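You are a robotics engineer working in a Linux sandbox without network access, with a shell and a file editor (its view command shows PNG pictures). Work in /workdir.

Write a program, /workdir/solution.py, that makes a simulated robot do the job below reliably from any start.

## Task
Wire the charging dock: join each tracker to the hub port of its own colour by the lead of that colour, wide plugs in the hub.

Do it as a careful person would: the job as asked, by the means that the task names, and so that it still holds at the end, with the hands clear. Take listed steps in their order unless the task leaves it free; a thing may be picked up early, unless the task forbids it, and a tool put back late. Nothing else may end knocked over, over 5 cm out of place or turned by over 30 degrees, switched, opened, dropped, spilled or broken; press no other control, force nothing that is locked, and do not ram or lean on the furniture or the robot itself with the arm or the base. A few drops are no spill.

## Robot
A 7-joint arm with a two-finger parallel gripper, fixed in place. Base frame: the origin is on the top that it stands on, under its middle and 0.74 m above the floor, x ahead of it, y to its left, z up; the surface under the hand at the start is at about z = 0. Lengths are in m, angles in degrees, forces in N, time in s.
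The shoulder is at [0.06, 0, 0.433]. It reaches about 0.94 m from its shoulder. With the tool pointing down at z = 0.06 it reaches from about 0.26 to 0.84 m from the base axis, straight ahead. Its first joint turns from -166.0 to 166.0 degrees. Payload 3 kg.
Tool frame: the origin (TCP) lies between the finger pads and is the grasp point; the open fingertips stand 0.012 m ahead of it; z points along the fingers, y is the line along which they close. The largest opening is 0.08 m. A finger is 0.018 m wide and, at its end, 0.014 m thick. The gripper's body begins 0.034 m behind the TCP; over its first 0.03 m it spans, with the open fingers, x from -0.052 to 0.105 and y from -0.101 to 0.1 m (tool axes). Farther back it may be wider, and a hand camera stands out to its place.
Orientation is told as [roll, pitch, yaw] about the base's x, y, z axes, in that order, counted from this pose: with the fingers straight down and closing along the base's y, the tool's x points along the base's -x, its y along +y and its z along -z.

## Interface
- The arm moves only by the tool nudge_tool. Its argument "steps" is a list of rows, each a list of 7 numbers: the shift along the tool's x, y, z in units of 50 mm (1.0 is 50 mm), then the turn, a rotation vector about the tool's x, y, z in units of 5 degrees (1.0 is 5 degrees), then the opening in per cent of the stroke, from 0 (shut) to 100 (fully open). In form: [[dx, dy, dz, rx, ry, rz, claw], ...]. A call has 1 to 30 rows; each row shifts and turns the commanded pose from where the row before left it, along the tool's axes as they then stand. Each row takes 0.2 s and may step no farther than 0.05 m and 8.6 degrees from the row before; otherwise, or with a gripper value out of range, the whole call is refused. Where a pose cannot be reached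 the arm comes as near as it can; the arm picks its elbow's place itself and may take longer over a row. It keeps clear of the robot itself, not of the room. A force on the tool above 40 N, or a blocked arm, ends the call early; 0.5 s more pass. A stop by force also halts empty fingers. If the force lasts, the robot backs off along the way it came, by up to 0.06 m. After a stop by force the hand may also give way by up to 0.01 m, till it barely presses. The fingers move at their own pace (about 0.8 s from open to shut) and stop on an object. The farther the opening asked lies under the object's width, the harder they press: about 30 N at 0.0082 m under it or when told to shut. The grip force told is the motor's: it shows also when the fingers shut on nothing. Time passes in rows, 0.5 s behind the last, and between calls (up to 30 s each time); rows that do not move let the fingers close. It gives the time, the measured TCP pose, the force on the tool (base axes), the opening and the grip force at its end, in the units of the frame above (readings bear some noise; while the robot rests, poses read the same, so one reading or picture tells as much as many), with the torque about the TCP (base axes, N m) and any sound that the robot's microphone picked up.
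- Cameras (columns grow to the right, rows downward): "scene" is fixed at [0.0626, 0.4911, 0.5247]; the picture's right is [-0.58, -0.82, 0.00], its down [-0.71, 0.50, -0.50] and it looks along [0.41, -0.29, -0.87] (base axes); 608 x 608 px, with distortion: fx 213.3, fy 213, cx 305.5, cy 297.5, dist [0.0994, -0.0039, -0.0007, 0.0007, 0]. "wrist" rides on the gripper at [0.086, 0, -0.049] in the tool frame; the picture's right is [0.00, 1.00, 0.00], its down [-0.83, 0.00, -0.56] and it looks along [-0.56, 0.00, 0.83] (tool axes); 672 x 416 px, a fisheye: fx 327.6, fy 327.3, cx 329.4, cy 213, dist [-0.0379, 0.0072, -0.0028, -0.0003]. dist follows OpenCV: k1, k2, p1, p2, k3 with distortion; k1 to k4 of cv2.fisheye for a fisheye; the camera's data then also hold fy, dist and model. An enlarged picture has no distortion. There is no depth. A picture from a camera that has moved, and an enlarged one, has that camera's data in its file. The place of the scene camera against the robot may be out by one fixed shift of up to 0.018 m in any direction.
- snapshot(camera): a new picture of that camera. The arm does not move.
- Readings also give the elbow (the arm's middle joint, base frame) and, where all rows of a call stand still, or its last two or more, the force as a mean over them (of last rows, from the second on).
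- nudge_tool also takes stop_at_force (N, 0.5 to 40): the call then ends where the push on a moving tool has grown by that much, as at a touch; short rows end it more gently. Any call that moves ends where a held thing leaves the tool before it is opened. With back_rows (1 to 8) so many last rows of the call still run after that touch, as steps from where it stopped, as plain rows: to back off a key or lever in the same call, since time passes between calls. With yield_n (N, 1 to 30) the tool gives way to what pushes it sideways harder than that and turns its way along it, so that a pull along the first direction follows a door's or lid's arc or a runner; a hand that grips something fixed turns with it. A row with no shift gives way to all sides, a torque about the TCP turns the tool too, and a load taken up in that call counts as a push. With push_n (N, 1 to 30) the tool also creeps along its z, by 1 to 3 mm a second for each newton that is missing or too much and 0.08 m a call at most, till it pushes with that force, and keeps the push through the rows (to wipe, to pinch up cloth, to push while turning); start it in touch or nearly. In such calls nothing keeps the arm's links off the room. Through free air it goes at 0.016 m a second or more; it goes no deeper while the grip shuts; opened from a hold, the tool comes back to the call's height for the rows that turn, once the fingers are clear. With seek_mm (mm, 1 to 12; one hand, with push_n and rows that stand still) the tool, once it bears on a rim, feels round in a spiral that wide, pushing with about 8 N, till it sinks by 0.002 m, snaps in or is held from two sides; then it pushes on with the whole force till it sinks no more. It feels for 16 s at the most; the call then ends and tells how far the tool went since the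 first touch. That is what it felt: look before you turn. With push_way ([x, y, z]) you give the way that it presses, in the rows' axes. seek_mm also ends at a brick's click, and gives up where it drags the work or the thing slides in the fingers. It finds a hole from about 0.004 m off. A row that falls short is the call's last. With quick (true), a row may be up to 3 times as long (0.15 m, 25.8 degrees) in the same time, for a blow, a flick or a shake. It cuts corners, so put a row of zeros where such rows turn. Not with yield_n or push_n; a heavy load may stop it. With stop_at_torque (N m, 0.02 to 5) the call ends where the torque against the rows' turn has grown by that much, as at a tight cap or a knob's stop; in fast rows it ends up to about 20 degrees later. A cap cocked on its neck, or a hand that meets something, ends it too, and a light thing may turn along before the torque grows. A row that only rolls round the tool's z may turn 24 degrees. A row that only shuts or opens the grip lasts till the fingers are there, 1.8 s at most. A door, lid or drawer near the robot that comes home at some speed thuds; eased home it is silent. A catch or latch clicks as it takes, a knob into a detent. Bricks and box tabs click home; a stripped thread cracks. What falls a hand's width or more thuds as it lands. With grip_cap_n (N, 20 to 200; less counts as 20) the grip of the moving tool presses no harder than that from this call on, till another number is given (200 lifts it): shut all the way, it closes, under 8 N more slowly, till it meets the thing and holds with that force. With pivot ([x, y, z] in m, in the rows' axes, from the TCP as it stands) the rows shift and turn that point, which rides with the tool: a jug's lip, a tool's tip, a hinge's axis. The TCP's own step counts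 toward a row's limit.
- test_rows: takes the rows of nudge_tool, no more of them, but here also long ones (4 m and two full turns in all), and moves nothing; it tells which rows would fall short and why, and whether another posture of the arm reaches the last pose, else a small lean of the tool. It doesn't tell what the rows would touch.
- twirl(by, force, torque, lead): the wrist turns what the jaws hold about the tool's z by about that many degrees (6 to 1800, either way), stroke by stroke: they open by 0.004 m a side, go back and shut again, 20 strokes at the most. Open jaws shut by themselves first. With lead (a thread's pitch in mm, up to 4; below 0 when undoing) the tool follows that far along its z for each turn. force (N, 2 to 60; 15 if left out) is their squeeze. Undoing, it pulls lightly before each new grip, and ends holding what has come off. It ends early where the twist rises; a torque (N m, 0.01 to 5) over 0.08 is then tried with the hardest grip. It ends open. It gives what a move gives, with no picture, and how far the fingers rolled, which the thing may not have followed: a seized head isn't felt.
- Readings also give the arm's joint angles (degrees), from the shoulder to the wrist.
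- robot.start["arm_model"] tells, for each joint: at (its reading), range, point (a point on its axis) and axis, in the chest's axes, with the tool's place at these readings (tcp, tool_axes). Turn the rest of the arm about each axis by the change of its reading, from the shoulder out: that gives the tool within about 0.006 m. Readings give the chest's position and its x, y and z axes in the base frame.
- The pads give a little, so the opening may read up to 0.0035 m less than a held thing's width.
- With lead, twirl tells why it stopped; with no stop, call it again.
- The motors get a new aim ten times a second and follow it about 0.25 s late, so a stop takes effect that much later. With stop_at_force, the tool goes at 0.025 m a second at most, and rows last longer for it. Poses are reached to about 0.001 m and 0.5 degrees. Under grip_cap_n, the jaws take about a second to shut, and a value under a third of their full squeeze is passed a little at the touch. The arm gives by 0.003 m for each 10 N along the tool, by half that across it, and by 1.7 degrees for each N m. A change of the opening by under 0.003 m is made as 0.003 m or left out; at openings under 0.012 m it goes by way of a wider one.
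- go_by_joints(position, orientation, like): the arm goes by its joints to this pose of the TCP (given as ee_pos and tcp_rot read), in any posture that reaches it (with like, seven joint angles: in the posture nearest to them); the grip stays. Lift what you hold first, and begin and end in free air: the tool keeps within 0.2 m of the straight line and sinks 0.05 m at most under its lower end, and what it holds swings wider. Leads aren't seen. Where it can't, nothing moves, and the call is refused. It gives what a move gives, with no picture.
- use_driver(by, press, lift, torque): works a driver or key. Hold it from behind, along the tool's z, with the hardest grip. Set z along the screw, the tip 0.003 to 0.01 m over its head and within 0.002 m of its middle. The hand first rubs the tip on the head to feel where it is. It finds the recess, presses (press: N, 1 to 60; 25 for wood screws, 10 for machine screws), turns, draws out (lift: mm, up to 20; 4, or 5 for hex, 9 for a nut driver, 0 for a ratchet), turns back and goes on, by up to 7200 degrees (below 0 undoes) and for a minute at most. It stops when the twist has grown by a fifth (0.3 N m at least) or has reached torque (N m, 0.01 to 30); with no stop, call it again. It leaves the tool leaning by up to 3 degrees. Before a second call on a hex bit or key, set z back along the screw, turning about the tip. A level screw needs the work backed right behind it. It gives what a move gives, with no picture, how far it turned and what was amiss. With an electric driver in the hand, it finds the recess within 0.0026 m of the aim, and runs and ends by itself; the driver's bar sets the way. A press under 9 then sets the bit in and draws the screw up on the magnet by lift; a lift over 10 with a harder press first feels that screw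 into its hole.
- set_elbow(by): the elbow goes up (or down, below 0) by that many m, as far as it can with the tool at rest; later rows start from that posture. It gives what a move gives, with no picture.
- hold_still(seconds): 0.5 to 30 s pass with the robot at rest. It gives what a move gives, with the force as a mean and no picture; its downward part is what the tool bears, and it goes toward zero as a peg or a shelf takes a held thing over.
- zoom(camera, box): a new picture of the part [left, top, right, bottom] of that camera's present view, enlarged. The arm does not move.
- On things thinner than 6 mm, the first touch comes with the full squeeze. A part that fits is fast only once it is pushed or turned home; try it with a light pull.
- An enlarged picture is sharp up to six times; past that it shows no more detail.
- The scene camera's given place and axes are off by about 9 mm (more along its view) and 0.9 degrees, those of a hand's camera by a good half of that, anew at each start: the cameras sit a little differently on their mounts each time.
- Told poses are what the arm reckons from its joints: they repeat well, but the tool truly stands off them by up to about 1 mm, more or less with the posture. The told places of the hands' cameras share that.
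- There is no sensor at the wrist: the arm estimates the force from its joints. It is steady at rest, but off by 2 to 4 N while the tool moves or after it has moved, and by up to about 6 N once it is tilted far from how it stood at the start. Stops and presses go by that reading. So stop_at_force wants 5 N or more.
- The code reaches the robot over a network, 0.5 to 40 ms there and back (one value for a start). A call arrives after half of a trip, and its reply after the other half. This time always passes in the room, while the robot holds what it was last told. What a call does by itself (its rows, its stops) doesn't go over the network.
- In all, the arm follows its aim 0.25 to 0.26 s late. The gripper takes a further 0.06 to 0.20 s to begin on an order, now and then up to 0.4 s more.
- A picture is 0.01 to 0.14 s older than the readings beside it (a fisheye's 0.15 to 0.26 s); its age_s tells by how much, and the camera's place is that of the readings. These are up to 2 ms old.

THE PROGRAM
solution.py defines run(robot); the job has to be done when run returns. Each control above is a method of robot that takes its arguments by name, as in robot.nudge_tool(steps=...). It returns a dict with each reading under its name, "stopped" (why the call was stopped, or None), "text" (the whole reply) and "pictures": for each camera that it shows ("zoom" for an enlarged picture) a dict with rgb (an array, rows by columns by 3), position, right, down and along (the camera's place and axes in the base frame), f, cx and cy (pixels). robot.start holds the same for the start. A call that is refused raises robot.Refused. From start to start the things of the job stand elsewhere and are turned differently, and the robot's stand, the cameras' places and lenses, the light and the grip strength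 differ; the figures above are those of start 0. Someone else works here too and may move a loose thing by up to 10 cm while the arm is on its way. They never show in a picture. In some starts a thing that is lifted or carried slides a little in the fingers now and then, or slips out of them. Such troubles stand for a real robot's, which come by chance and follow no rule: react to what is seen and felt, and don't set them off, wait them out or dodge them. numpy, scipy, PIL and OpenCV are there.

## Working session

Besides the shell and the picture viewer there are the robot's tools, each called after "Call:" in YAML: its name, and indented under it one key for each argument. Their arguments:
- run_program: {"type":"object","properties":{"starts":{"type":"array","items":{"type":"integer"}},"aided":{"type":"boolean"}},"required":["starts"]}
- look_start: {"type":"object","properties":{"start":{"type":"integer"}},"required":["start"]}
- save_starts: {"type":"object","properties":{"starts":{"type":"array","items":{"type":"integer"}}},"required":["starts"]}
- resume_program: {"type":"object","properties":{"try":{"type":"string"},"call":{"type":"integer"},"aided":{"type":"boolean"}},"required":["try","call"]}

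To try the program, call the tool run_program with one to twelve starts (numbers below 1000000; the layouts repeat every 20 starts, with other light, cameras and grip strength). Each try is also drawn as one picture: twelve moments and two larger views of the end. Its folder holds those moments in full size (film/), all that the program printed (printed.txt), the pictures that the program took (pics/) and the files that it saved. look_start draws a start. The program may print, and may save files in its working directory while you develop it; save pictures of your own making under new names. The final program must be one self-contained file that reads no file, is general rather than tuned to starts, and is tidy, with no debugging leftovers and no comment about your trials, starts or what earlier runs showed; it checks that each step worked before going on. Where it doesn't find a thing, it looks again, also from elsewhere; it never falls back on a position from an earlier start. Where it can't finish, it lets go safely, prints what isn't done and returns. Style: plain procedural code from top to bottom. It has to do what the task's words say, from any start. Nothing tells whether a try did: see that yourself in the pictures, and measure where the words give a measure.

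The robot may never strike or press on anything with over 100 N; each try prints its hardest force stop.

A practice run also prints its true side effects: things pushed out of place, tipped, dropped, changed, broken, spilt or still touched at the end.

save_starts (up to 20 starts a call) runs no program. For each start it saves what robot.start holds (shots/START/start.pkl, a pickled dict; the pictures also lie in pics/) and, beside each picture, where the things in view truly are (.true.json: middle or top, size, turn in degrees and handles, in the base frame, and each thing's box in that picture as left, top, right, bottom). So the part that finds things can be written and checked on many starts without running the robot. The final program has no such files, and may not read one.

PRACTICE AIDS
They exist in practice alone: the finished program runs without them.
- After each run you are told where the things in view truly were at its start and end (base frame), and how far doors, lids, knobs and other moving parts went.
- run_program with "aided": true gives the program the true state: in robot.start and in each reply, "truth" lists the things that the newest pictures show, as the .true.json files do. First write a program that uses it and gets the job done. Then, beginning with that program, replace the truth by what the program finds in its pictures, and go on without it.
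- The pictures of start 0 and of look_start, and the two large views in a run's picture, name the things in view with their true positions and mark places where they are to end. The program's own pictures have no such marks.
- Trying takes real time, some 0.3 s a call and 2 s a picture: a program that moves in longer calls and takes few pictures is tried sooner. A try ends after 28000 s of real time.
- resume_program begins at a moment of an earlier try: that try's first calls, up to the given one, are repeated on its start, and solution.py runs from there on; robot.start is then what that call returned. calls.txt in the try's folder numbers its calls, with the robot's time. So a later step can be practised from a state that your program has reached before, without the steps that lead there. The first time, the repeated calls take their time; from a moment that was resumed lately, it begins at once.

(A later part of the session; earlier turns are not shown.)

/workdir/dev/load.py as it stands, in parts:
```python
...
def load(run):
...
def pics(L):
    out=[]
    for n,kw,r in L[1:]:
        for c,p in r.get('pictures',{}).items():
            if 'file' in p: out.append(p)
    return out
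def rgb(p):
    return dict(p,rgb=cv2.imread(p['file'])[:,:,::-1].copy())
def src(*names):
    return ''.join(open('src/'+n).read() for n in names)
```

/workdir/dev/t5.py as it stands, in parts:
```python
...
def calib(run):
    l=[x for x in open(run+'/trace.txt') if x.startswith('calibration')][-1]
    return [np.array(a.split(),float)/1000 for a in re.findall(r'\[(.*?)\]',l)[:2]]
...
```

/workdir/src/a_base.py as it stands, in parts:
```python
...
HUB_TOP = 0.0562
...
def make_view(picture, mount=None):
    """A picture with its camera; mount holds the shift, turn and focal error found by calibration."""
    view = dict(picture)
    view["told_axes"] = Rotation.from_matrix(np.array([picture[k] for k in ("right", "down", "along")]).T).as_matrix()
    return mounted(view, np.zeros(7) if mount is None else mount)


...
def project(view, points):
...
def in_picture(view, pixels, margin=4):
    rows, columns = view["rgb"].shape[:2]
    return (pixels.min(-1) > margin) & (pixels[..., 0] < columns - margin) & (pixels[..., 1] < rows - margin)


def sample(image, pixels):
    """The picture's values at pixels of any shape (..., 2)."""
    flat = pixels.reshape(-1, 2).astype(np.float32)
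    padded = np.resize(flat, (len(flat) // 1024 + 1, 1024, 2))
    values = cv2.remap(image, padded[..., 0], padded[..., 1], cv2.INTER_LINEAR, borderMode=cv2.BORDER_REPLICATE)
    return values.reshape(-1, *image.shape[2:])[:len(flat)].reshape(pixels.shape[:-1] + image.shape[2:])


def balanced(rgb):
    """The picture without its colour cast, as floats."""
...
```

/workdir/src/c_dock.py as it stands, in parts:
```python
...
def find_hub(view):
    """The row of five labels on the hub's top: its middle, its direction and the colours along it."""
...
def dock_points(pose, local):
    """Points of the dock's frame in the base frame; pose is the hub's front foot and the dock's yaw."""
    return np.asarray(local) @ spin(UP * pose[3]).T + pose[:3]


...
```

```bash
cd /workdir && cat dev/mk.sh dev/harness.py dev/load.py dev/cv.py dev/t5.py dev/t6.py
```

```text
#!/bin/bash
cd /workdir; cat "$@" dev/harness.py > solution.py; python3 -m py_compile solution.py && wc -l solution.py


import pickle as _pickle, time as _time
_inner = run
LOG = []
class _Spy:
    def __init__(s, robot):
        s._r = robot; s.start = robot.start; s.Refused = robot.Refused; s.n = 0; s.truth = {}
        s.f = open('log.pkl', 'wb'); _pickle.dump(('start', {}, robot.start), s.f); s.keep(robot.start)
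    def keep(s, r):
        for t in r.get('truth', []) or []: s.truth[t['name']] = t
    def __getattr__(s, name):
        f = getattr(s._r, name)
        def call(**kw):
            r = f(**kw); s.n += 1; s.keep(r)
            q = dict(r); q['pictures'] = {c: {k: v for k, v in p.items() if k != 'rgb'} for c, p in r.get('pictures', {}).items()}
            _pickle.dump((name, kw, q), s.f); s.f.flush()
            if 'ee_pos' in r:
                print('  #%d' % s.n, r['t'], r['ee_pos'], r['tcp_rot'], 'F', r['force'], 'w', r['gripper_width'], r['grasp_force'], [round(j) for j in r['joint angles']], r.get('heard', ''), r['stopped'] or '', file=s.out)
            else: print('  #%d' % s.n, name, kw if name != 'test_rows' else r['text'], file=s.out)
            s.out.flush()
            return r
        return call
def run(robot):
    import builtins
    spy = _Spy(robot); spy.out = open('trace.txt', 'w'); plain = builtins.print
    def both(*a, **k):
        if 'file' in k: return plain(*a, **k)
        plain(*a, file=spy.out); spy.out.flush()
    globals()['print'] = both
    t0 = _time.time()
    try: _inner(spy)
    finally: plain('real s', round(_time.time() - t0), 'cpu', round(_time.process_time(), 1))
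import pickle, glob, cv2, numpy as np
def load(run):
    L=[]; f=open(run+'/log.pkl','rb')
    while True:
        try: L.append(pickle.load(f))
        except EOFError: break
    files=sorted(x for x in glob.glob(run+'/pics/*.png') if not x.split('/')[-1].startswith('000'))
    k=0
    for n,kw,r in L[1:]:
        for c,p in r.get('pictures',{}).items():
            if k<len(files): p['file']=files[k]
            k+=1
    return L
def pics(L):
    out=[]
    for n,kw,r in L[1:]:
        for c,p in r.get('pictures',{}).items():
            if 'file' in p: out.append(p)
    return out
def rgb(p):
    return dict(p,rgb=cv2.imread(p['file'])[:,:,::-1].copy())
def src(*names):
    return ''.join(open('src/'+n).read() for n in names)
import sys,re
# compact trace view: run, section pattern
txt=open(sys.argv[1]+'/trace.txt').read().split('===== ')
for sec in txt[1:]:
    if not any(sec.startswith(p) for p in sys.argv[2:]): continue
    for l in sec.split('\n'):
        if ' zoom ' in l or 'snapshot' in l: continue
        m=re.match(r'\s+#(\d+) ([\d.]+) \[(.*?)\] \[(.*?)\] F \[(.*?)\] w ([\d.]+) ([\d.]+) \[(.*?)\](.*)',l)
        if m:
            p=' '.join('%.1f'%(float(x)*1000) for x in m[3].split(','))
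            print('#'+m[1],p,'|',m[4].replace(',',''),'|F',m[5].replace(',',''),'|w%.1f'%(float(m[6])*1000),m[9].strip()[:70])
        else: print(re.sub(r'array|np.float64|\s+(?=\s)','',l)[:170])
import sys,re,time; sys.path.insert(0,'dev')
from load import *
exec(src('a_base.py','b_arm.py','c_dock.py','d_plugs.py'))
def calib(run):
    l=[x for x in open(run+'/trace.txt') if x.startswith('calibration')][-1]
    return [np.array(a.split(),float)/1000 for a in re.findall(r'\[(.*?)\]',l)[:2]]
PORTS={('green','wide'):-0.058,('red','wide'):-0.029,('yellow','wide'):0,('white','wide'):0.029,('blue','wide'):0.058,('green','narrow'):-0.262,('white','narrow'):-0.19,('blue','narrow'):-0.118,('red','narrow'):0.118,('yellow','narrow'):0.19}
def draw(v,im,kind,pose,col):
    W=BODY[kind][0]/2; q=np.array([[-.013,-W,.0045],[.013,-W,.0045],[.02,0,0.0045],[.013,W,.0045],[-.013,W,.0045]])@plug_frames(pose)+pose[:3]
    cv2.polylines(im,[(project(v,q)*16).astype(np.int32)],True,col,1,cv2.LINE_AA,4)
if __name__=='__main__':
  bad=[]; stats=[]; T=[]
  for run in sys.argv[1:]:
    mount,pose=calib(run)
    for n,kw,r in load(run):
        if 'ee_pos' in r: arm={}; note(arm,r)
        if n!='zoom' or kw['box'] not in ([122,0,538,416],[180,20,480,320]): continue
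        v=make_view(rgb(r['pictures']['zoom']),mount); v['tool']=arm['pos']; v['tool_axes']=arm['axes']; tr={t['name']:t for t in r['truth'] if 'plug' in t['name']}
        dock={'pose':pose,'ports':PORTS,'seated':{(k.split()[1],k.split()[0]) for k,t in tr.items() if t['centre'][2]>0.025}}
        t0=time.time(); ev=bench_evidence(v,dock); im=v['rgb'][:,:,::-1].copy(); wrong=False; t1=time.time()
        for c in COLOURS:
            F=find_plugs(v,ev,dock,c); used=set()
            for k in ('wide','narrow'):
                t=tr.get(f'{k} {c} plug')
                if not t or t['centre'][2]>0.025: continue
                d=heading(np.radians(t['yaw']+90)); b=np.array(t['centre'])+d*(-0.0005 if k=='wide' else 0.001)*-1*-1
                px=project(v,b)
                if not in_picture(v,px,45) or px[1]>520: continue
                m=[i for i,f in enumerate(F) if np.linalg.norm(f[2][:2]-b[:2])<0.008]
                off=np.degrees(np.arctan2(np.linalg.norm((b-v['centre'])[:2]),v['centre'][2]))
                if not m: stats.append((c,k,0,0,0,0,0,off)); wrong=True; cv2.circle(im,tuple(px.astype(int)),25,(0,0,255),2); continue
                s,kk,p=F[m[0]]; used.add(m[0]); e=(p[:3]-b); da=(np.degrees(p[3])-t['yaw']-90+180)%360-180
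                stats.append((c,k,s,kk==k,e@d*1000,e@np.cross(UP,d)*1000,da,off))
                if kk!=k or abs(da)>8 or s<0.55: wrong=True; cv2.circle(im,tuple(px.astype(int)),25,(0,0,255),2)
            for i,(s,kk,p) in enumerate(F):
                if s>0.4:
                    draw(v,im,kk,p,(255,0,255)); cv2.putText(im,'%s%s%.2f'%(c[0],kk[0],s),tuple((project(v,p[:3])+[12,0]).astype(int)),0,0.55,(0,0,0),2)
                px=project(v,p[:3])
                if i not in used and s>0.5 and abs(p[0]-pose[0])<0.33 and p[1]-pose[1]<0.25 and not any(np.linalg.norm(np.array(t['centre'][:2])-p[:2])<0.012 and c in k for k,t in tr.items()): wrong=True; cv2.circle(im,tuple(px.astype(int)),25,(255,0,0),2)
        T.append((t1-t0,time.time()-t1))
        if wrong: bad.append(im)
  print('time',np.mean(T,0),'pics',len(T),'bad',len(bad))
  for c in COLOURS:
    S=np.array([s[2:] for s in stats if s[0]==c],float); g=S[(S[:,0]>0)&(abs(S[:,4])<20)]
    print(c,len(S),'missed',(S[:,0]==0).sum(),'kindbad',((S[:,0]>0)&(S[:,1]==0)).sum(),'flip',(abs(S[:,4])>=20).sum(),'score pct',np.percentile(g[:,0],[2,10,50]).round(2),'err mean',g[:,2:5].mean(0).round(2),'sd',g[:,2:5].std(0).round(2))
  bad=[cv2.resize(b,(500,500),interpolation=cv2.INTER_AREA) for b in bad[::max(1,len(bad)//12)][:12]]; bad+=[np.zeros((500,500,3),np.uint8)]*(-len(bad)%4)
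  if bad: cv2.imwrite('dev/a.png',np.vstack([np.hstack(bad[i:i+4]) for i in range(0,len(bad),4)]))
import sys; sys.path.insert(0,'dev')
from t5 import *
np.set_printoptions(suppress=True,linewidth=170,precision=1)
for run in sys.argv[1:]:
    mount,pose=calib(run.replace('012','011'))
    prev=None
    for n,kw,r in load(run):
        if 'ee_pos' in r: arm={}; note(arm,r)
        if n!='zoom' or kw['box']!=[230,190,430,390] or arm['pos'][2]<0.06 or arm['width']<0.001: continue
        v=make_view(rgb(r['pictures']['zoom']),mount)
        t=min((t for t in r['truth'] if 'plug' in t['name']),key=lambda t:np.linalg.norm(np.array(t['centre'])-arm['pos']))
        if np.linalg.norm(np.array(t['centre'])-arm['pos'])>0.04: continue
        k,c,_=t['name'].split(); d=heading(np.radians(t['yaw']+90)); b=np.array(t['centre'])+d*(-0.0005 if k=='wide' else 0.001)
        t0=time.time(); ev=lead_evidence(v,0.085)
        p0=np.r_[b+[0.0005,0.002,0.001],-np.pi/2,0]
        s,p=fit_plug(v,ev['light' if c=='white' else c],k,p0,[0.0015,0.004,0.003,0.05,0.1],(0.002,0.001,0.0005,0.0003),0.004,c=='white')
        print(run[-2:],c,k,'%.2f'%s,(p[:3]-b)*1000,'yaw %.1f'%((np.degrees(p[3])-t['yaw']-90+180)%360-180),'pitch %.1f true %d'%(np.degrees(p[4]),t['tilt']-90),'t %.2f'%(time.time()-t0))
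```

```bash
cd /workdir && cat dev/e9.py dev/e10.py && cat shots/0/pics/*scene.true.json | python3 -c "
import json,sys
d=json.load(sys.stdin)
print(type(d)); 
for t in (d if isinstance(d,list) else d.get('things',d)): print(t)
" | cut -c1-260
```

```text
TIP = {"wide": 0.0225, "narrow": 0.021}
WIDTH = {"wide": 0.016, "narrow": 0.012}
SHELL = {"wide": 0.010, "narrow": 0.007}
TILT = 25
ORDER = [("blue","narrow"),("blue","wide"),("white","narrow"),("white","wide"),("green","wide"),("green","narrow"),
         ("red","narrow"),("red","wide"),("yellow","wide"),("yellow","narrow")]


def survey(arm, dock):
    for x in (0.15, -0.15):
        camera_to(arm, dock_points(dock["pose"], [x, 0.10, 0.26]), dock["way"], 30)
        look(arm, 416)


def tr(arm, colour, kind):
    t = arm["robot"].truth[f"{kind} {colour} plug"]
    return np.array(t["centre"]), heading(np.radians(t["yaw"] + 90)), t["tilt"], t["foot_top_z"]


def do_plug(arm, dock, colour, kind):
    print("=====", colour, kind)
    way, along = dock["way"], dock["along"]
    c, d, _, _ = tr(arm, colour, kind)
    camera_to(arm, c * [1, 1, 0] + UP * 0.18, d, 30)
    look(arm, 300, (330, 170))
    c, d, tilt, foot = tr(arm, colour, kind); print(c, d, tilt, foot)
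    axes = tool_axes(d, TILT)
    p = c - d * 0.003; p[2] = 0.0163
    fly(arm, leg(p + UP * 0.05, axes, WIDTH[kind] + 0.012), leg(p + UP * 0.012, step=0.02))
    move(arm, leg(p, step=0.004), stop_at_force=7)
    move(arm, leg(opening=0))
    z0 = arm["pos"][2]
    port = dock_points(dock["pose"], [dock["ports"][colour, kind], 0, PORT_Z])
    reach = TIP[kind] + 0.003
    front = port - way * reach + UP * (z0 - 0.0045)
    axes = tool_axes(way, TILT)
    fly(arm, leg(p + UP * 0.06, step=0.02), leg(front - way * 0.05 + UP * 0.035, axes, step=0.03), leg(rows=2))
    look(arm, 200, (330, 290)); print(tr(arm, colour, kind))
    fly(arm, leg(front - way * 0.012 + UP * 0.02, step=0.02), leg(front - way * 0.004, step=0.01), leg(rows=2))
    v = look(arm, 200, (330, 290)); print(tr(arm, colour, kind), "target", front.round(4))
    move(arm, leg(front + way * 0.004, step=0.002), stop_at_force=8)
    depth = lambda: round(float((arm["pos"] - front) @ way) * 1000, 1)
    print("depth", depth())
    for k in range(7):
        here = arm["aim"]
        if depth() < 2.5:
            a = 0.0012 + 0.0005 * k
            move(arm, leg(front + way * 0.005), leg(front + way * 0.005 + along * a, rows=2), leg(front + way * 0.005 - along * a, rows=4), leg(front + way * 0.005, rows=2))
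        else:
            move(arm, leg(here + way * 0.004, step=0.002))
        print("depth", depth(), arm["heard"])
        if "snap" in arm["heard"] or arm["reply"]["stopped"]: break
    look(arm, 200, (330, 290)); print(tr(arm, colour, kind))
    here = arm["pos"]
    move(arm, leg(here - way * 0.001))
    move(arm, leg(opening=WIDTH[kind] + 0.003))
    move(arm, leg(here + UP * 0.02 - way * 0.003, step=0.005), stop_at_force=15)
    fly(arm, leg(here + UP * 0.06, step=0.02))
    look(arm, 300, (330, 266)); print(tr(arm, colour, kind))


def run(robot):
    arm = {"robot": robot, "mount": np.zeros(7), "opening": 0.08}
    note(arm, robot.start)
    hub = search_hub(arm); print(hub)
    dock = measure_dock(arm, hub); print(dock)
    for i, (colour, kind) in enumerate(ORDER):
        if i % 2 == 0: survey(arm, dock)
        do_plug(arm, dock, colour, kind)
    survey(arm, dock)


TIP = {"wide": 0.0225, "narrow": 0.021}
WIDTH = {"wide": 0.016, "narrow": 0.012}


def tr(arm, colour, kind):
    t = arm["robot"].truth[f"{kind} {colour} plug"]
    return np.array(t["centre"]), heading(np.radians(t["yaw"] + 90)), t["tilt"], t["foot_top_z"]

def show(arm, colour, kind):
    t = arm["robot"].truth[f"{kind} {colour} plug"]
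    print("truth", t["centre"], t["yaw"], t["tilt"])

def do_plug(arm, pose, colour, kind, slot, tilt, front_at, mode, off=0.0):
    print("=====", colour, kind, tilt, front_at, mode, off)
    way, along = heading(-np.pi / 2), heading(0)
    c, d, _, _ = tr(arm, colour, kind)
    t = np.radians(tilt)
    axes = tool_axes(d, tilt)
    ahead = 0.012 * np.sin(t) + 0.009 * np.cos(t)
    back = ahead - front_at
    p = c - d * back; p[2] = 0.012 * np.cos(t) + 0.009 * np.sin(t) + 0.0012
    fly(arm, leg(p + UP * 0.06, axes, WIDTH[kind] + 0.008))
    look(arm, 300, (330, 266)); show(arm, colour, kind)
    c, d, _, _ = tr(arm, colour, kind); p[:2] = (c - d * back)[:2]; axes = tool_axes(d, tilt)
    fly(arm, leg(p + UP * 0.012, axes, step=0.02))
    move(arm, leg(p, step=0.004), stop_at_force=7)
    move(arm, leg(opening=0))
    z0 = arm["pos"][2]
    port = dock_points(pose, [slot, 0, PORT_Z])
    front = port - way * (TIP[kind] + back) + UP * (z0 - 0.0045) + along * off
    axes = tool_axes(way, tilt)
    fly(arm, leg(p + UP * 0.06, step=0.02), leg(front - way * 0.04 + UP * 0.03, axes, step=0.03), leg(rows=1))
    look(arm, 200, (330, 290)); show(arm, colour, kind)
    fly(arm, leg(front - way * 0.010 + UP * 0.01, step=0.02), leg(front - way * 0.004, step=0.01))
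    look(arm, 200, (330, 290)); show(arm, colour, kind); print("target", front.round(4))
    depth = lambda: round(float((arm["pos"] - front) @ way) * 1000, 1)
    if mode == "seek":
        move(arm, leg(front - way * 0.001))
        r = note(arm, arm["robot"].nudge_tool(steps=[[0, 0, 0, 0, 0, 0, 0]] * 3, push_n=25, seek_mm=3, push_way=(arm["aim_axes"].T @ way).tolist()))
        print(r["text"][:700]); print("depth", depth())
        arm["aim"] = arm["pos"]
    else:
        move(arm, leg(front + way * 0.006, step=0.003))
        print("depth", depth())
        if depth() < 2:
            a = 0.002
            move(arm, leg(front + way * 0.006 + along * a, rows=2), leg(front + way * 0.006 - along * a, rows=4), leg(front + way * 0.006, rows=2))
            print("depth", depth())
        if mode == "regrip":
            move(arm, leg(front + way * 0.009)); print("depth", depth())
            here = front + way * depth() / 1000
            move(arm, leg(here), leg(opening=0.019), leg(here - way * 0.009, rows=2), leg(opening=0.009))
            look(arm, 200, (330, 290)); show(arm, colour, kind)
        for k in range(7):
            move(arm, leg(arm["aim"] + way * 0.004, step=0.002))
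            print("depth", depth(), arm["heard"])
            if "snap" in arm["heard"] or arm["reply"]["stopped"]: break
    look(arm, 200, (330, 290)); show(arm, colour, kind)
    here = arm["pos"]
    move(arm, leg(here), leg(opening=max(arm["width"], 0.008) + 0.004))
    fly(arm, leg(here + UP * 0.02 - way * 0.003, step=0.007), leg(here + UP * 0.06, step=0.02))
    look(arm, 300, (330, 266)); show(arm, colour, kind)


def run(robot):
    arm = {"robot": robot, "mount": np.zeros(7), "opening": 0.08}
    note(arm, robot.start)
    g = robot.truth["wide green plug"]["centre"]
    if abs(g[1] - 0.373) < 0.002:
        pose = np.array([0.3757, 0.2706, 0, 0]); var = (10, -0.0135 + 0.0065, "regrip")
        plan = [("green", -0.058), ("yellow", 0.0), ("red", -0.029)]
    elif abs(g[0] - 0.357) < 0.002:
        pose = np.array([0.3745, 0.2713, 0, 0]); var = (10, -0.0145, "push")
        plan = [("green", -0.058), ("yellow", 0.0), ("red", -0.029)]
    else:
        pose = np.array([0.2756, 0.2712, 0, 0]); var = (20, -0.0135, "push")
        plan = [("green", -0.058), ("red", 0.0), ("blue", -0.029)]
    camera_to(arm, dock_points(pose, [0.0, 0.10, 0.26]), heading(-np.pi / 2), 30); look(arm)
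    do_plug(arm, pose, plan[0][0], "wide", plan[0][1], 25, 0.010, "seek", 0.0015)
    look(arm)
    do_plug(arm, pose, plan[1][0], "wide", plan[1][1], 12, 0.004, "push")
    look(arm)
    do_plug(arm, pose, plan[2][0], "wide", plan[2][1], *var)
    look(arm)
<class 'dict'>
{'name': 'red lead', 'centre': [0.527, 0.468, 0.002], 'corners': [[0.568, 0.515, 0.002], [0.526, 0.531, 0.002], [0.47, 0.405, 0.005], [0.526, 0.383, 0.005]], 'top_z': 0.005, 'box': [206, 261, 256, 286]}
{'name': 'wide red plug', 'centre': [0.518, 0.364, 0.005], 'size': [0.016, 0.009, 0.045], 'yaw': 158.0, 'tilt': 90, 'foot_top_z': [0.0, 0.009], 'box': [254, 257, 269, 264]}
{'name': 'narrow red plug', 'centre': [0.463, 0.388, 0.005], 'size': [0.012, 0.009, 0.042], 'yaw': 158.0, 'tilt': 90, 'foot_top_z': [0.0, 0.009], 'box': [256, 272, 271, 279]}
{'name': 'yellow lead', 'centre': [0.43, 0.399, 0.002], 'corners': [[0.47, 0.449, 0.002], [0.437, 0.462, 0.002], [0.372, 0.34, 0.005], [0.426, 0.313, 0.005]], 'top_z': 0.005, 'box': [242, 271, 293, 296]}
{'name': 'wide yellow plug', 'centre': [0.417, 0.294, 0.005], 'size': [0.016, 0.009, 0.045], 'yaw': 153.0, 'tilt': 90, 'foot_top_z': [0.0, 0.009], 'box': [290, 268, 305, 275]}
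{'name': 'narrow yellow plug', 'centre': [0.364, 0.322, 0.005], 'size': [0.012, 0.009, 0.042], 'yaw': 153.0, 'tilt': 90, 'foot_top_z': [0.0, 0.009], 'box': [293, 285, 307, 290]}
{'name': 'green lead', 'centre': [0.208, 0.436, 0.002], 'corners': [[0.258, 0.365, 0.005], [0.207, 0.497, 0.002], [0.17, 0.487, 0.002], [0.201, 0.355, 0.005]], 'top_z': 0.005, 'box': [274, 323, 324, 381]}
{'name': 'wide green plug', 'centre': [0.264, 0.346, 0.005], 'size': [0.016, 0.009, 0.045], 'yaw': -163.0, 'tilt': 90, 'foot_top_z': [0.0, 0.009], 'box': [307, 310, 320, 323]}
{'name': 'narrow green plug', 'centre': [0.205, 0.336, 0.005], 'size': [0.012, 0.009, 0.042], 'yaw': -166.0, 'tilt': 90, 'foot_top_z': [0.0, 0.009], 'box': [324, 326, 335, 339]}
{'name': 'blue lead', 'centre': [0.127, 0.479, 0.002], 'corners': [[0.15, 0.537, 0.002], [0.109, 0.537, 0.002], [0.097, 0.402, 0.005], [0.144, 0.399, 0.005]], 'top_z': 0.005, 'box': [271, 366, 336, 423]}
{'name': 'wide blue plug', 'centre': [0.142, 0.379, 0.005], 'size': [0.016, 0.009, 0.045], 'yaw': 173.0, 'tilt': 90, 'foot_top_z': [0.0, 0.009], 'box': [323, 355, 340, 368]}
{'name': 'narrow blue plug', 'centre': [0.095, 0.383, 0.005], 'size': [0.012, 0.009, 0.042], 'yaw': 172.0, 'tilt': 90, 'foot_top_z': [0.0, 0.009], 'box': [335, 375, 352, 387]}
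{'name': 'white lead', 'centre': [0.001, 0.424, 0.002], 'corners': [[0.038, 0.348, 0.005], [0.01, 0.486, 0.002], [-0.028, 0.479, 0.002], [-0.022, 0.343, 0.005]], 'top_z': 0.005, 'box': [330, 394, 399, 477]}
{'name': 'wide white plug', 'centre': [0.04, 0.328, 0.005], 'size': [0.016, 0.009, 0.045], 'yaw': -175.0, 'tilt': 90, 'foot_top_z': [0.0, 0.009], 'box': [371, 379, 388, 397]}
{'name': 'narrow white plug', 'centre': [-0.02, 0.324, 0.005], 'size': [0.012, 0.009, 0.042], 'yaw': -175.0, 'tilt': 90, 'foot_top_z': [0.0, 0.009], 'box': [394, 405, 411, 423]}
```

View /workdir/start0/pics/000_scene.png

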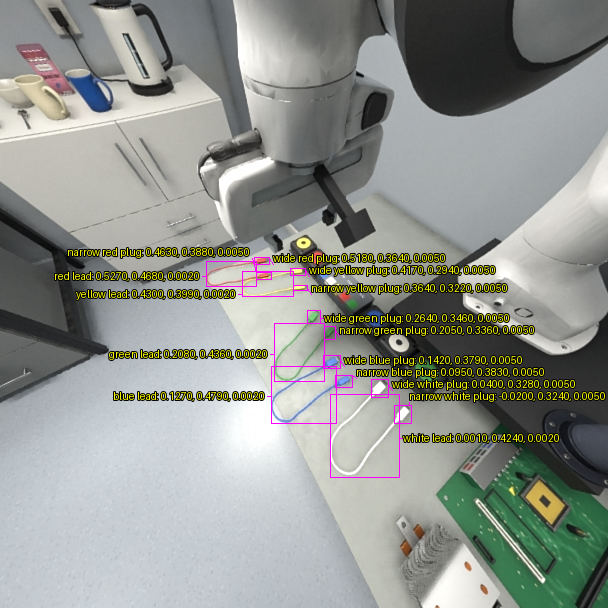

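```bash
cd /workdir && ls runs/011_start0 runs/011_start0/film runs/012_start0; ls runs/011_start0/pics | wc -l
```

```text
runs/011_start0:
calls.txt
film
film.png
log.pkl
pics
printed.txt
solution.py
trace.txt

runs/011_start0/film:
00_0s.png
01_17s.png
02_43s.png
03_64s.png
04_89s.png
05_109s.png
06_140s.png
07_168s.png
08_210s.png
09_248s.png
10_307s.png
11_351s.png

runs/012_start0:
calls.txt
film
film.png
log.pkl
pics
printed.txt
solution.py
trace.txt
142
```

View /workdir/runs/011_start0/film.png

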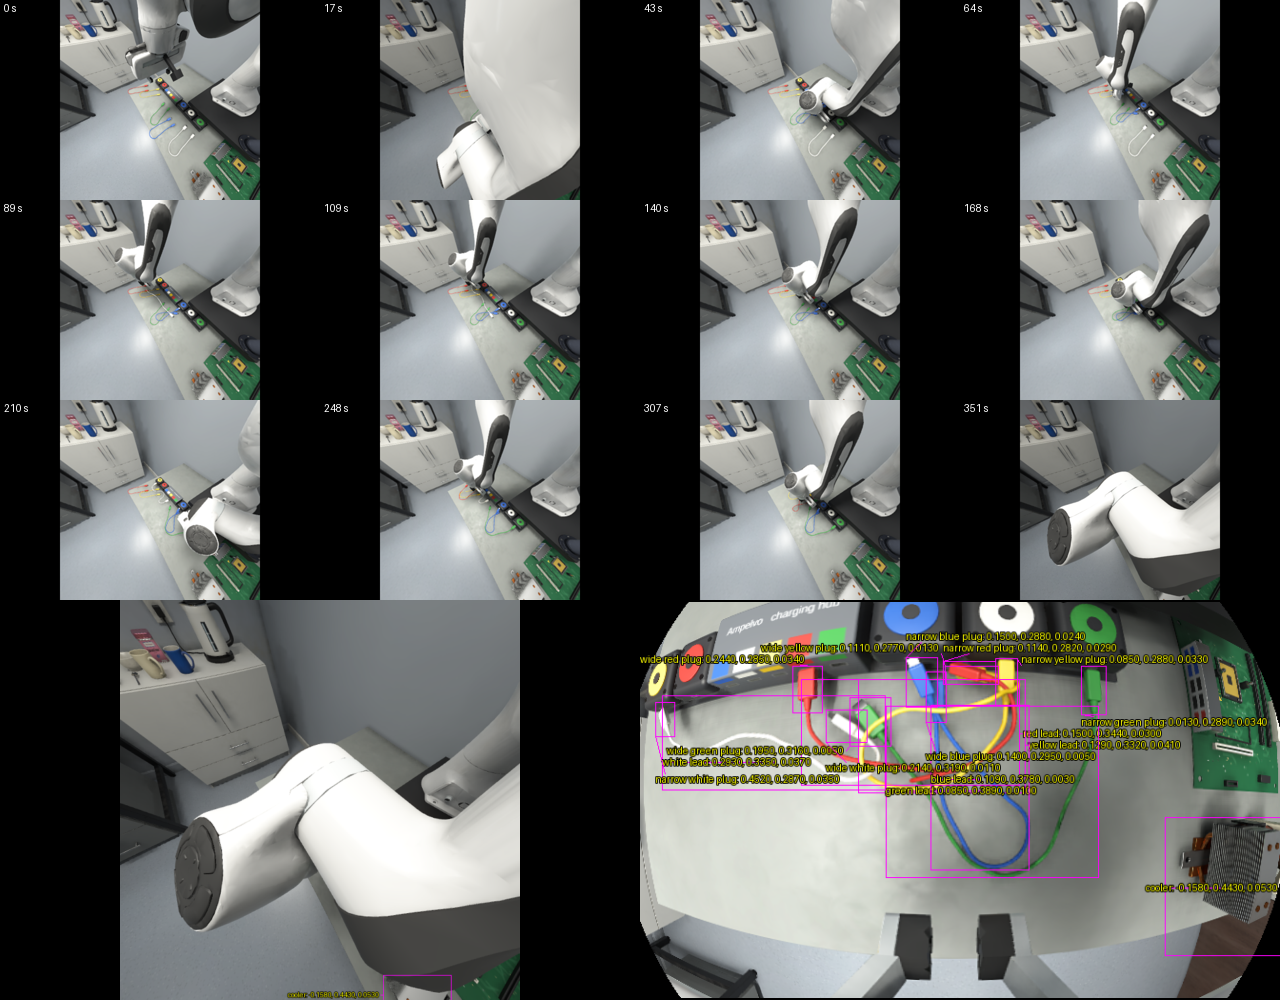

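```bash
cd /workdir && cat dev/sv.py; cat dev/pl1.py; python3 - <<'E'
import json,glob
for s in range(20):
    d={}
    for f in glob.glob(f'shots/{s}/pics/*.true.json'):
        j=json.load(open(f))
        L=j if isinstance(j,list) else [v for v in j.values() if isinstance(v,list)][0]
        for t in L: d[t['name']]=t
    if s==0: print(list(d))
E
```

```text
import sys; sys.path.insert(0,'dev')
from load import *
exec(src('a_base.py','b_arm.py','c_dock.py'))
# orthophotos of surveys: consecutive pairs of 416 zooms
def ortho(views,pose,mount,res=0.0007):
    X,Y=np.meshgrid(np.arange(0.32,-0.34,-res),np.arange(-0.02,0.26,res))
    P=dock_points(pose,np.stack([X,Y,0*X+0.008],-1)); out=np.zeros(X.shape+(3,),np.uint8); best=np.full(X.shape,9.)
    for v in views:
        v=make_view(v,mount); px=project(v,P); d=np.linalg.norm(P[...,:2]-v['centre'][:2],axis=-1)
        ok=in_picture(v,px)&(d<best); out[ok]=sample(v['rgb'],px)[ok]; best[ok]=d[ok]
    return out
if __name__=='__main__':
    import re
    cols=[]
    for run in sys.argv[1:]:
        l=[x for x in open(run+'/trace.txt') if x.startswith('calibration')][-1]
        mount,pose=[np.array(a.split(),float)/1000 for a in re.findall(r'\[(.*?)\]',l)[:2]]
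        L=load(run); S=[r['pictures']['zoom'] for n,kw,r in L if n=='zoom' and kw['box']==[122,0,538,416]]
        cols.append(np.vstack([ortho([rgb(p) for p in S[i:i+2]],pose,mount) for i in range(0,min(len(S),8),2)]))
    cv2.imwrite('dev/a.png',np.hstack(cols)[:,:,::-1])
import sys; sys.path.insert(0,'dev')
from lib0 import *
def projf(p,X):
    q=(X-p['position'])@np.array([p['right'],p['down'],p['along']]).T
    r=np.hypot(q[:,0],q[:,1]); th=np.arctan2(r,q[:,2]); k=p['dist']; t2=th*th
    td=th*(1+t2*(k[0]+t2*(k[1]+t2*(k[2]+t2*k[3]))))/np.maximum(r,1e-9)
    return np.c_[q[:,0]*td*p['f']+p['cx'],q[:,1]*td*p['fy']+p['cy']]
def rect(p,z):
    xs=np.arange(0.05,0.40,0.0007); ys=np.arange(0.28,0.10,-0.0007)
    X,Y=np.meshgrid(xs,ys); uv=projf(p,np.c_[X.ravel(),Y.ravel(),np.full(X.size,z)]).astype(np.float32).reshape(*X.shape,2)
    im=cv2.remap(p['rgb'][:,:,::-1],uv[...,0],uv[...,1],cv2.INTER_CUBIC)
    im=(255*(im/255.)**0.55).astype(np.uint8)
    for x in np.arange(0.05,0.4,0.05): k=int((x-0.05)/0.0007+.5); cv2.line(im,(k,0),(k,300),(0,255,255)); cv2.putText(im,f'{x:.2f}',(k,12),0,0.4,(0,0,255))
    for y in np.arange(0.1,0.28,0.02): k=int((0.28-y)/0.0007+.5); cv2.line(im,(0,k),(500,k),(0,255,255)); cv2.putText(im,f'{y:.2f}',(0,k),0,0.4,(0,0,255))
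    return im
L=pickle.load(open(f'runs/005_start8/log.pkl','rb'))
P=[r['pictures']['wrist'] for n,r,_ in L]
cv2.imwrite('dev/a.png',np.vstack([np.hstack([rect(P[i],z) for i in (0,1,2,4)]) for z in (0.056,0.1,0.13)]))
['red lead', 'wide red plug', 'narrow red plug', 'yellow lead', 'wide yellow plug', 'narrow yellow plug', 'green lead', 'wide green plug', 'narrow green plug', 'blue lead', 'wide blue plug', 'narrow blue plug', 'white lead', 'wide white plug', 'narrow white plug']
```

```bash
cd /workdir && for s in 0 4 5; do grep -E "^(discs|rims|calibration|\{)" runs/011_start$s/trace.txt | cut -c1-700; done; ls runs/011_start0/pics | head -20
```

```text
{'middle': array([0.27611866, 0.26045395, 0.0562    ]), 'yaw': np.float64(0.013268925364870194), 'order': ['green', 'red', 'yellow', 'white', 'blue']}
calibration [-0.39 -3.65 -1.54 -3.09 -0.23 -4.39 13.19] [ 2.7506e+02  2.7069e+02 -2.0000e-01 -7.8000e-01] 0.19 [60, 60, 180, 180]
rims [0.84 0.82 0.81 0.81 0.79 0.16]
calibration [-0.23 -3.53 -1.12 -2.59 -0.79 -5.41 11.16] [ 2.7505e+02  2.7071e+02 -2.0000e-01  1.1600e+00] 0.21 [60, 60, 204, 204, 28, 41]
discs [0.19, 0.118, -0.262, -0.19, -0.118] [[0.0, 0.0, 0.0, 0.0, 0.14], [1.0, 0.0, 0.0, 0.0, 0.14], [0.0, 0.0, 1.0, 0.0, 0.14], [0.0, 0.0, 0.0, 0.0, 0.14], [0.0, 0.0, 0.0, 1.0, 0.14]]
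{'pose': array([ 2.75052382e-01,  2.70710811e-01, -1.99436933e-04,  1.15719459e-03]), 'way': array([ 0.00115719, -0.99999933,  0.        ]), 'along': array([0.99999933, 0.00115719, 0.        ]), 'ports': {('green', 'wide'): -0.058, ('red', 'wide'): -0.029, ('yellow', 'wide'): 0.0, ('white', 'wide'): 0.029, ('blue', 'wide'): 0.058, ('white', 'narrow'): 0.19, ('red', 'narrow'): 0.118, ('green', 'narrow'): -0.262, ('yellow', 'narrow'): -0.19, ('blue', 'narrow'): -0.118}}
{'middle': array([0.37406858, 0.25074483, 0.0562    ]), 'yaw': np.float64(-0.0025558998623941742), 'order': ['green', 'red', 'yellow', 'white', 'blue']}
calibration [ -0.87   3.93  -3.45 -10.12   7.88  -1.31  13.04] [3.7563e+02 2.7062e+02 2.3000e-01 1.0100e+00] 0.28 [48, 60, 58, 180, 179]
rims [0.78 0.82 0.82 0.82 0.82 0.17]
calibration [ -1.05   3.91  -3.58 -10.06   8.58  -0.67  13.34] [3.7566e+02 2.7058e+02 2.5000e-01 4.4000e-01] 0.28 [49, 60, 57, 204, 203, 48, 40]
discs [-0.118, 0.118, -0.262, 0.19, -0.19] [[0.0, 0.0, 0.0, 1.0, 0.14], [1.0, 0.0, 0.0, 0.0, 0.14], [0.0, 0.0, 1.0, 0.0, 0.14], [0.0, 1.0, 0.0, 0.0, 0.14], [0.0, 0.0, 0.0, 0.0, 0.14]]
{'pose': array([3.75660531e-01, 2.70581808e-01, 2.48434152e-04, 4.38372869e-04]), 'way': array([ 4.38372855e-04, -9.99999904e-01,  0.00000000e+00]), 'along': array([9.99999904e-01, 4.38372855e-04, 0.00000000e+00]), 'ports': {('green', 'wide'): -0.058, ('red', 'wide'): -0.029, ('yellow', 'wide'): 0.0, ('white', 'wide'): 0.029, ('blue', 'wide'): 0.058, ('blue', 'narrow'): -0.118, ('red', 'narrow'): 0.118, ('green', 'narrow'): -0.262, ('yellow', 'narrow'): 0.19, ('white', 'narrow'): -0.19}}
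{'middle': array([0.37276491, 0.25855713, 0.0562    ]), 'yaw': np.float64(-0.004572412165249873), 'order': ['green', 'red', 'yellow', 'white', 'blue']}
calibration [ 1.09 -0.85 -0.43 -6.73 -7.79  1.15  6.66] [ 3.7431e+02  2.7141e+02 -1.8000e-01 -2.1800e+00] 0.24 [60, 60, 60, 180, 180]
rims [0.85 0.84 0.83 0.84 0.84 0.19]
calibration [ 1.08 -0.85 -0.93 -6.84 -7.61  1.02  8.31] [ 3.7430e+02  2.7138e+02 -1.0000e-01 -1.5500e+00] 0.26 [60, 60, 60, 204, 204, 42, 40]
discs [-0.262, -0.19, 0.19, 0.118, -0.118] [[0.0, 0.0, 1.0, 0.0, 0.14], [0.0, 0.0, 0.0, 0.0, 0.14], [0.0, 1.0, 0.0, 0.0, 0.14], [1.0, 0.0, 0.0, 0.0, 0.14], [0.0, 0.0, 0.0, 1.0, 0.14]]
{'pose': array([ 3.74296464e-01,  2.71381648e-01, -1.03890037e-04, -1.55177357e-03]), 'way': array([-0.00155177, -0.9999988 ,  0.        ]), 'along': array([ 0.9999988 , -0.00155177,  0.        ]), 'ports': {('green', 'wide'): -0.058, ('red', 'wide'): -0.029, ('yellow', 'wide'): 0.0, ('white', 'wide'): 0.029, ('blue', 'wide'): 0.058, ('green', 'narrow'): -0.262, ('white', 'narrow'): -0.19, ('yellow', 'narrow'): 0.19, ('red', 'narrow'): 0.118, ('blue', 'narrow'): -0.118}}
000_scene.json
000_scene.png
000_wrist.json
000_wrist.png
002_zoom.json
002_zoom.png
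005_zoom.json
005_zoom.png
007_zoom.json
007_zoom.png
009_zoom.json
009_zoom.png
012_zoom.json
012_zoom.png
014_zoom.json
014_zoom.png
017_zoom.json
017_zoom.png
019_zoom.json
019_zoom.png
```

```bash
cd /workdir && cat > dev/t7.py <<'E'
import sys; sys.path.insert(0,'dev')
from t5 import *
np.set_printoptions(suppress=True,linewidth=170,precision=2)
rows=[]
for run in sys.argv[1:]:
    mount,pose=calib(run)
    P=pics(load(run))[5:7]
    rows.append(np.hstack([cv2.resize(rgb(p)['rgb'],(500,500)) for p in P]))
    for p in P:
        v=make_view(rgb(p),mount); b=balanced(v['rgb'])
        for x in (-0.262,-0.19,-0.118,0.118,0.19):
            turn=np.linspace(0,6.28,40); ring=np.c_[x+0.014*np.cos(turn),0.014*np.sin(turn)-0.03,0*turn+HUB_TOP]
            px=project(v,dock_points(pose,ring)); ok=in_picture(v,px)
            if ok.mean()>0.3:
                c=np.median(sample(b,px)[ok],0); print(run[-2:],x,np.median(sample(v['rgb'],px)[ok],0),c,cv2.cvtColor(c[None,None].astype(np.float32),cv2.COLOR_RGB2HSV)[0,0])
cv2.imwrite('dev/a.png',np.vstack(rows)[:,:,::-1])
E
python3 dev/t7.py runs/011_start0 runs/011_start4 runs/011_start5
```

```text
t0 0.118 [255.  104.5  89. ] [241.13 103.45  95.3 ] [  3.35   0.6  241.13]
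t0 0.19 [255. 255. 171.] [241.09 252.81 182.96] [ 70.06   0.28 252.81]
t0 -0.262 [ 45.5 101.5  43. ] [ 42.89 100.59  46.17] [123.41   0.57 100.59]
t0 -0.19 [255.  255.  247.5] [241.61 251.58 265.72] [215.17   0.09 265.72]
t0 -0.118 [ 87.  146.5 245.5] [ 82.18 144.97 263.74] [219.25   0.69 263.74]
t4 0.118 [255.  95.  86.] [261.07  93.16  85.18] [  2.72   0.67 261.07]
t4 0.19 [255. 255. 128.] [261.01 251.23 127.07] [ 55.62   0.51 261.01]
t4 0.118 [238.   77.5  70. ] [243.09  76.46  69.65] [  2.35   0.71 243.09]
t4 0.19 [250. 242. 110.] [255.94 238.86 109.06] [ 53.02   0.57 255.94]
t5 0.118 [238.   88.5  85. ] [251.59  87.79  81.1 ] [  2.35   0.68 251.59]
t5 0.19 [241. 249. 141.] [255.17 246.84 134.92] [ 55.84   0.47 255.17]
t5 0.118 [254.  97.  93.] [268.76  96.39  88.9 ] [  2.5    0.67 268.76]
t5 0.19 [255.  255.  158.5] [269.15 253.24 151.69] [ 51.87   0.44 269.15]
```

View /workdir/dev/a.png

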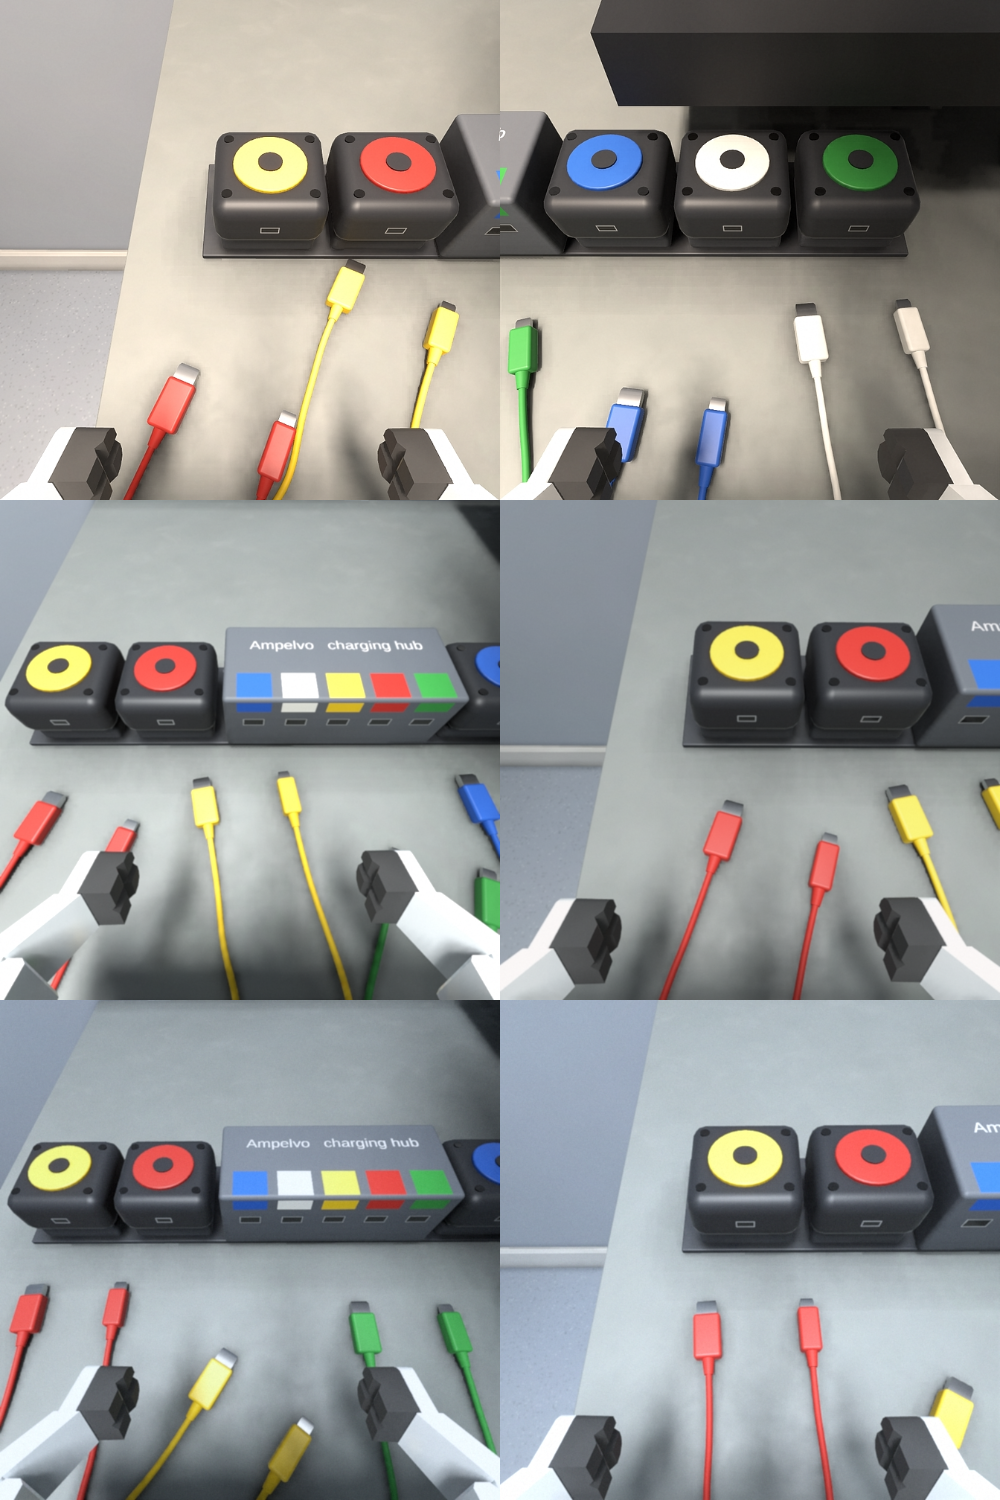

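```bash
cd /workdir && cat > dev/lay.py <<'E'
import json,glob,pickle,sys; sys.path.insert(0,'dev')
from load import *
exec(src('a_base.py','b_arm.py','c_dock.py'))
def layout(s):
    d={}
    for f in glob.glob(f'shots/{s}/pics/*.true.json'):
        j=json.load(open(f))
        L=j if isinstance(j,list) else [v for v in j.values() if isinstance(v,list)][0]
        for t in L: d[t['name']]=t
    st=pickle.load(open(f'shots/{s}/start.pkl','rb'))
    hub=find_hub(make_view(st['pictures']['wrist'])) or find_hub(make_view(st['pictures']['scene']))
    m=hub['middle']; hx=min((0.275,0.325,0.375),key=lambda x:abs(x-m[0])); fy=min((0.221,0.271),key=lambda y:abs(y-m[1]-0.012))
    return d,hx,fy,hub
if __name__=='__main__':
  for s in range(20):
    d,hx,fy,hub=layout(s); o=f'{s:2d} {hx} {fy} '+''.join(c[0] for c in hub['order'])
    for c in ('white','blue','green','yellow','red'):
        o+=' |'+c[0]
        for k in ('narrow','wide'):
            t=d.get(f'{k} {c} plug')
            o+=' (%4d %3d %3d)'%((t['centre'][0]-hx)*1000,(t['centre'][1]-fy)*1000,(t['yaw']+360)%360-180) if t else ' (            )'
    print(o,[ (k,round((t['centre'][0]-hx)*1000),round((t['centre'][1]-fy)*1000)) for k,t in d.items() if 'plug' not in k and 'lead' not in k])
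E
python3 dev/lay.py; python3 dev/cv.py runs/012_start0 'green' 'red' | head -70
```

```text
 0 0.275 0.271 grywb |w (-295  52   5) (-235  56   5) |b (-180 111  -8) (-133 107  -7) |g ( -70  65  14) ( -11  74  17) |y (  88  50 -27) ( 141  22 -27) |r ( 188 117 -22) ( 243  92 -22) []
 1 0.375 0.271 grywb |w (-277  57  -3) (-218  52  -3) |b (-168 131 -25) (-120  63 -21) |g ( -72  84  15) ( -14  99  16) |y (  51  81   6) ( 110  86   6) |r ( 173  61  -7) ( 232  51  -7) []
green wide 25 0.01 seek 0.0015
#3 262.3 349.4 75.6 | 0.0 24.9 106.9 |F -0.3 0.3 1.2 |w24.3 
truth [0.264, 0.346, 0.005] -163.0 90
#5 263.9 349.1 27.5 | 0.1 25.0 107.0 |F -0.3 -0.2 0.0 |w24.3 
#6 262.7 348.9 15.8 | 0.1 25.0 106.9 |F -0.4 -0.2 0.6 |w24.3 
#7 262.7 349.0 15.9 | 0.1 25.0 107.0 |F -0.3 -0.3 0.8 |w15.0 
#8 218.6 336.6 75.6 | -0.2 25.0 90.0 |F 1.6 1.0 -0.7 |w15.0 
truth [0.219, 0.333, 0.064] -180.0 90
#10 218.9 300.6 45.8 | -0.2 25.0 90.1 |F 0.0 0.6 -0.1 |w15.0 
truth [0.219, 0.297, 0.034] -180.0 90
target [0.2191 0.2969 0.0454]
#12 219.4 298.0 45.7 | -0.2 25.0 90.1 |F -0.1 0.4 0.7 |w15.0 
#13 216.6 287.2 47.0 | 0.1 21.2 90.0 |F -0.7 1.6 -0.8 |w15.0 snap stopped in row 3: it sank and bears again, or is held from two si
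t: 17.2
ee_pos: [0.2166, 0.2872, 0.047]
tcp_rot: [0.1, 21.2, 90.0]
force: [-0.7, 1.6, -0.8]
mean force: [-0.32, 10.65, 0.0]
wrist_torque: [-0.16, -0.01, -0.11]
gripper_width: 0.015
grasp_force: 30.2
joint angles: [62.3, 32.3, -1.1, 147.9, -27.2, 20.7, -1.5]
elbow: [0.172, 0.21, 0.656]
joints allow a turn about the tool's z of: [180.0, -230.0]
the tool went since the first touch: [-0.0026, -0.0094, 0.0009]
chest position: [0.0001, 0.0, 0.4332]
chest axes: [[1.0, 0.0, 0.0], [0.0, 1.0, 0.0], [0.0, 0.0, 1.0]]
heard: snap
stopped in row 3: it sank and bears again, or is held from two sides; the commanded pose is now the measured one
depth 9.7
truth [0.217, 0.285, 0.035] -180.0 86
#15 216.6 287.2 46.9 | 0.1 21.1 90.0 |F 0.3 0.5 -0.5 |w19.2 
#16 216.8 287.3 107.1 | 0.1 21.1 90.0 |F 1.0 0.6 -0.3 |w19.2 
truth [0.217, 0.285, 0.035] -180.0 86

red wide 12 0.004 push 0.0
#19 521.4 369.9 75.0 | 0.5 12.2 68.0 |F -0.1 0.0 0.0 |w24.1 
truth [0.518, 0.364, 0.005] 158.0 90
#21 520.7 371.6 26.7 | -0.2 11.8 68.0 |F 0.0 -0.5 0.6 |w24.1 
#22 521.1 370.7 15.1 | -0.2 11.7 68.0 |F -0.3 0.2 0.7 |w24.1 
#23 520.9 370.6 14.8 | -0.2 11.7 68.0 |F -0.3 0.2 0.7 |w15.0 
#24 275.9 340.9 74.3 | -0.1 12.0 90.0 |F 0.4 -0.3 0.4 |w15.0 
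truth [0.276, 0.334, 0.064] -180.0 90
#26 274.7 304.8 43.8 | -0.1 12.0 90.0 |F -0.2 0.3 1.1 |w15.0 
truth [0.275, 0.297, 0.033] -180.0 90
target [0.2756 0.301 0.0443]
#28 275.0 297.6 44.3 | 0.0 11.6 90.0 |F -3.2 7.1 -0.5 |w15.0 
depth 3.4
#29 274.9 295.5 44.6 | -0.1 11.3 90.0 |F -3.8 11.3 -2.5 |w15.0 
depth 5.5 
#30 274.7 291.6 44.6 | -0.1 11.3 90.1 |F -3.6 11.9 -2.0 |w15.0 snap
depth 9.4 snap
truth [0.275, 0.284, 0.034] 180.0 90
#32 274.8 291.8 44.4 | 0.2 12.0 90.1 |F -1.0 1.3 0.2 |w19.2 
#33 274.8 291.7 104.3 | 0.2 12.0 90.1 |F 0.3 0.8 0.0 |w19.2 
truth [0.275, 0.284, 0.034] 180.0 90
Traceback (most recent call last):
  File "/workdir/dev/lay.py", line 16, in <module>
    d,hx,fy,hub=layout(s); o=f'{s:2d} {hx} {fy} '+''.join(c[0] for c in hub['order'])
                ~~~~~~^^^
  File "/workdir/dev/lay.py", line 12, in layout
    m=hub['middle']; hx=min((0.275,0.325,0.375),key=lambda x:abs(x-m[0])); fy=min((0.221,0.271),key=lambda y:abs(y-m[1]-0.012))
      ~~~^^^^^^^^^^
TypeError: 'NoneType' object is not subscriptable
```

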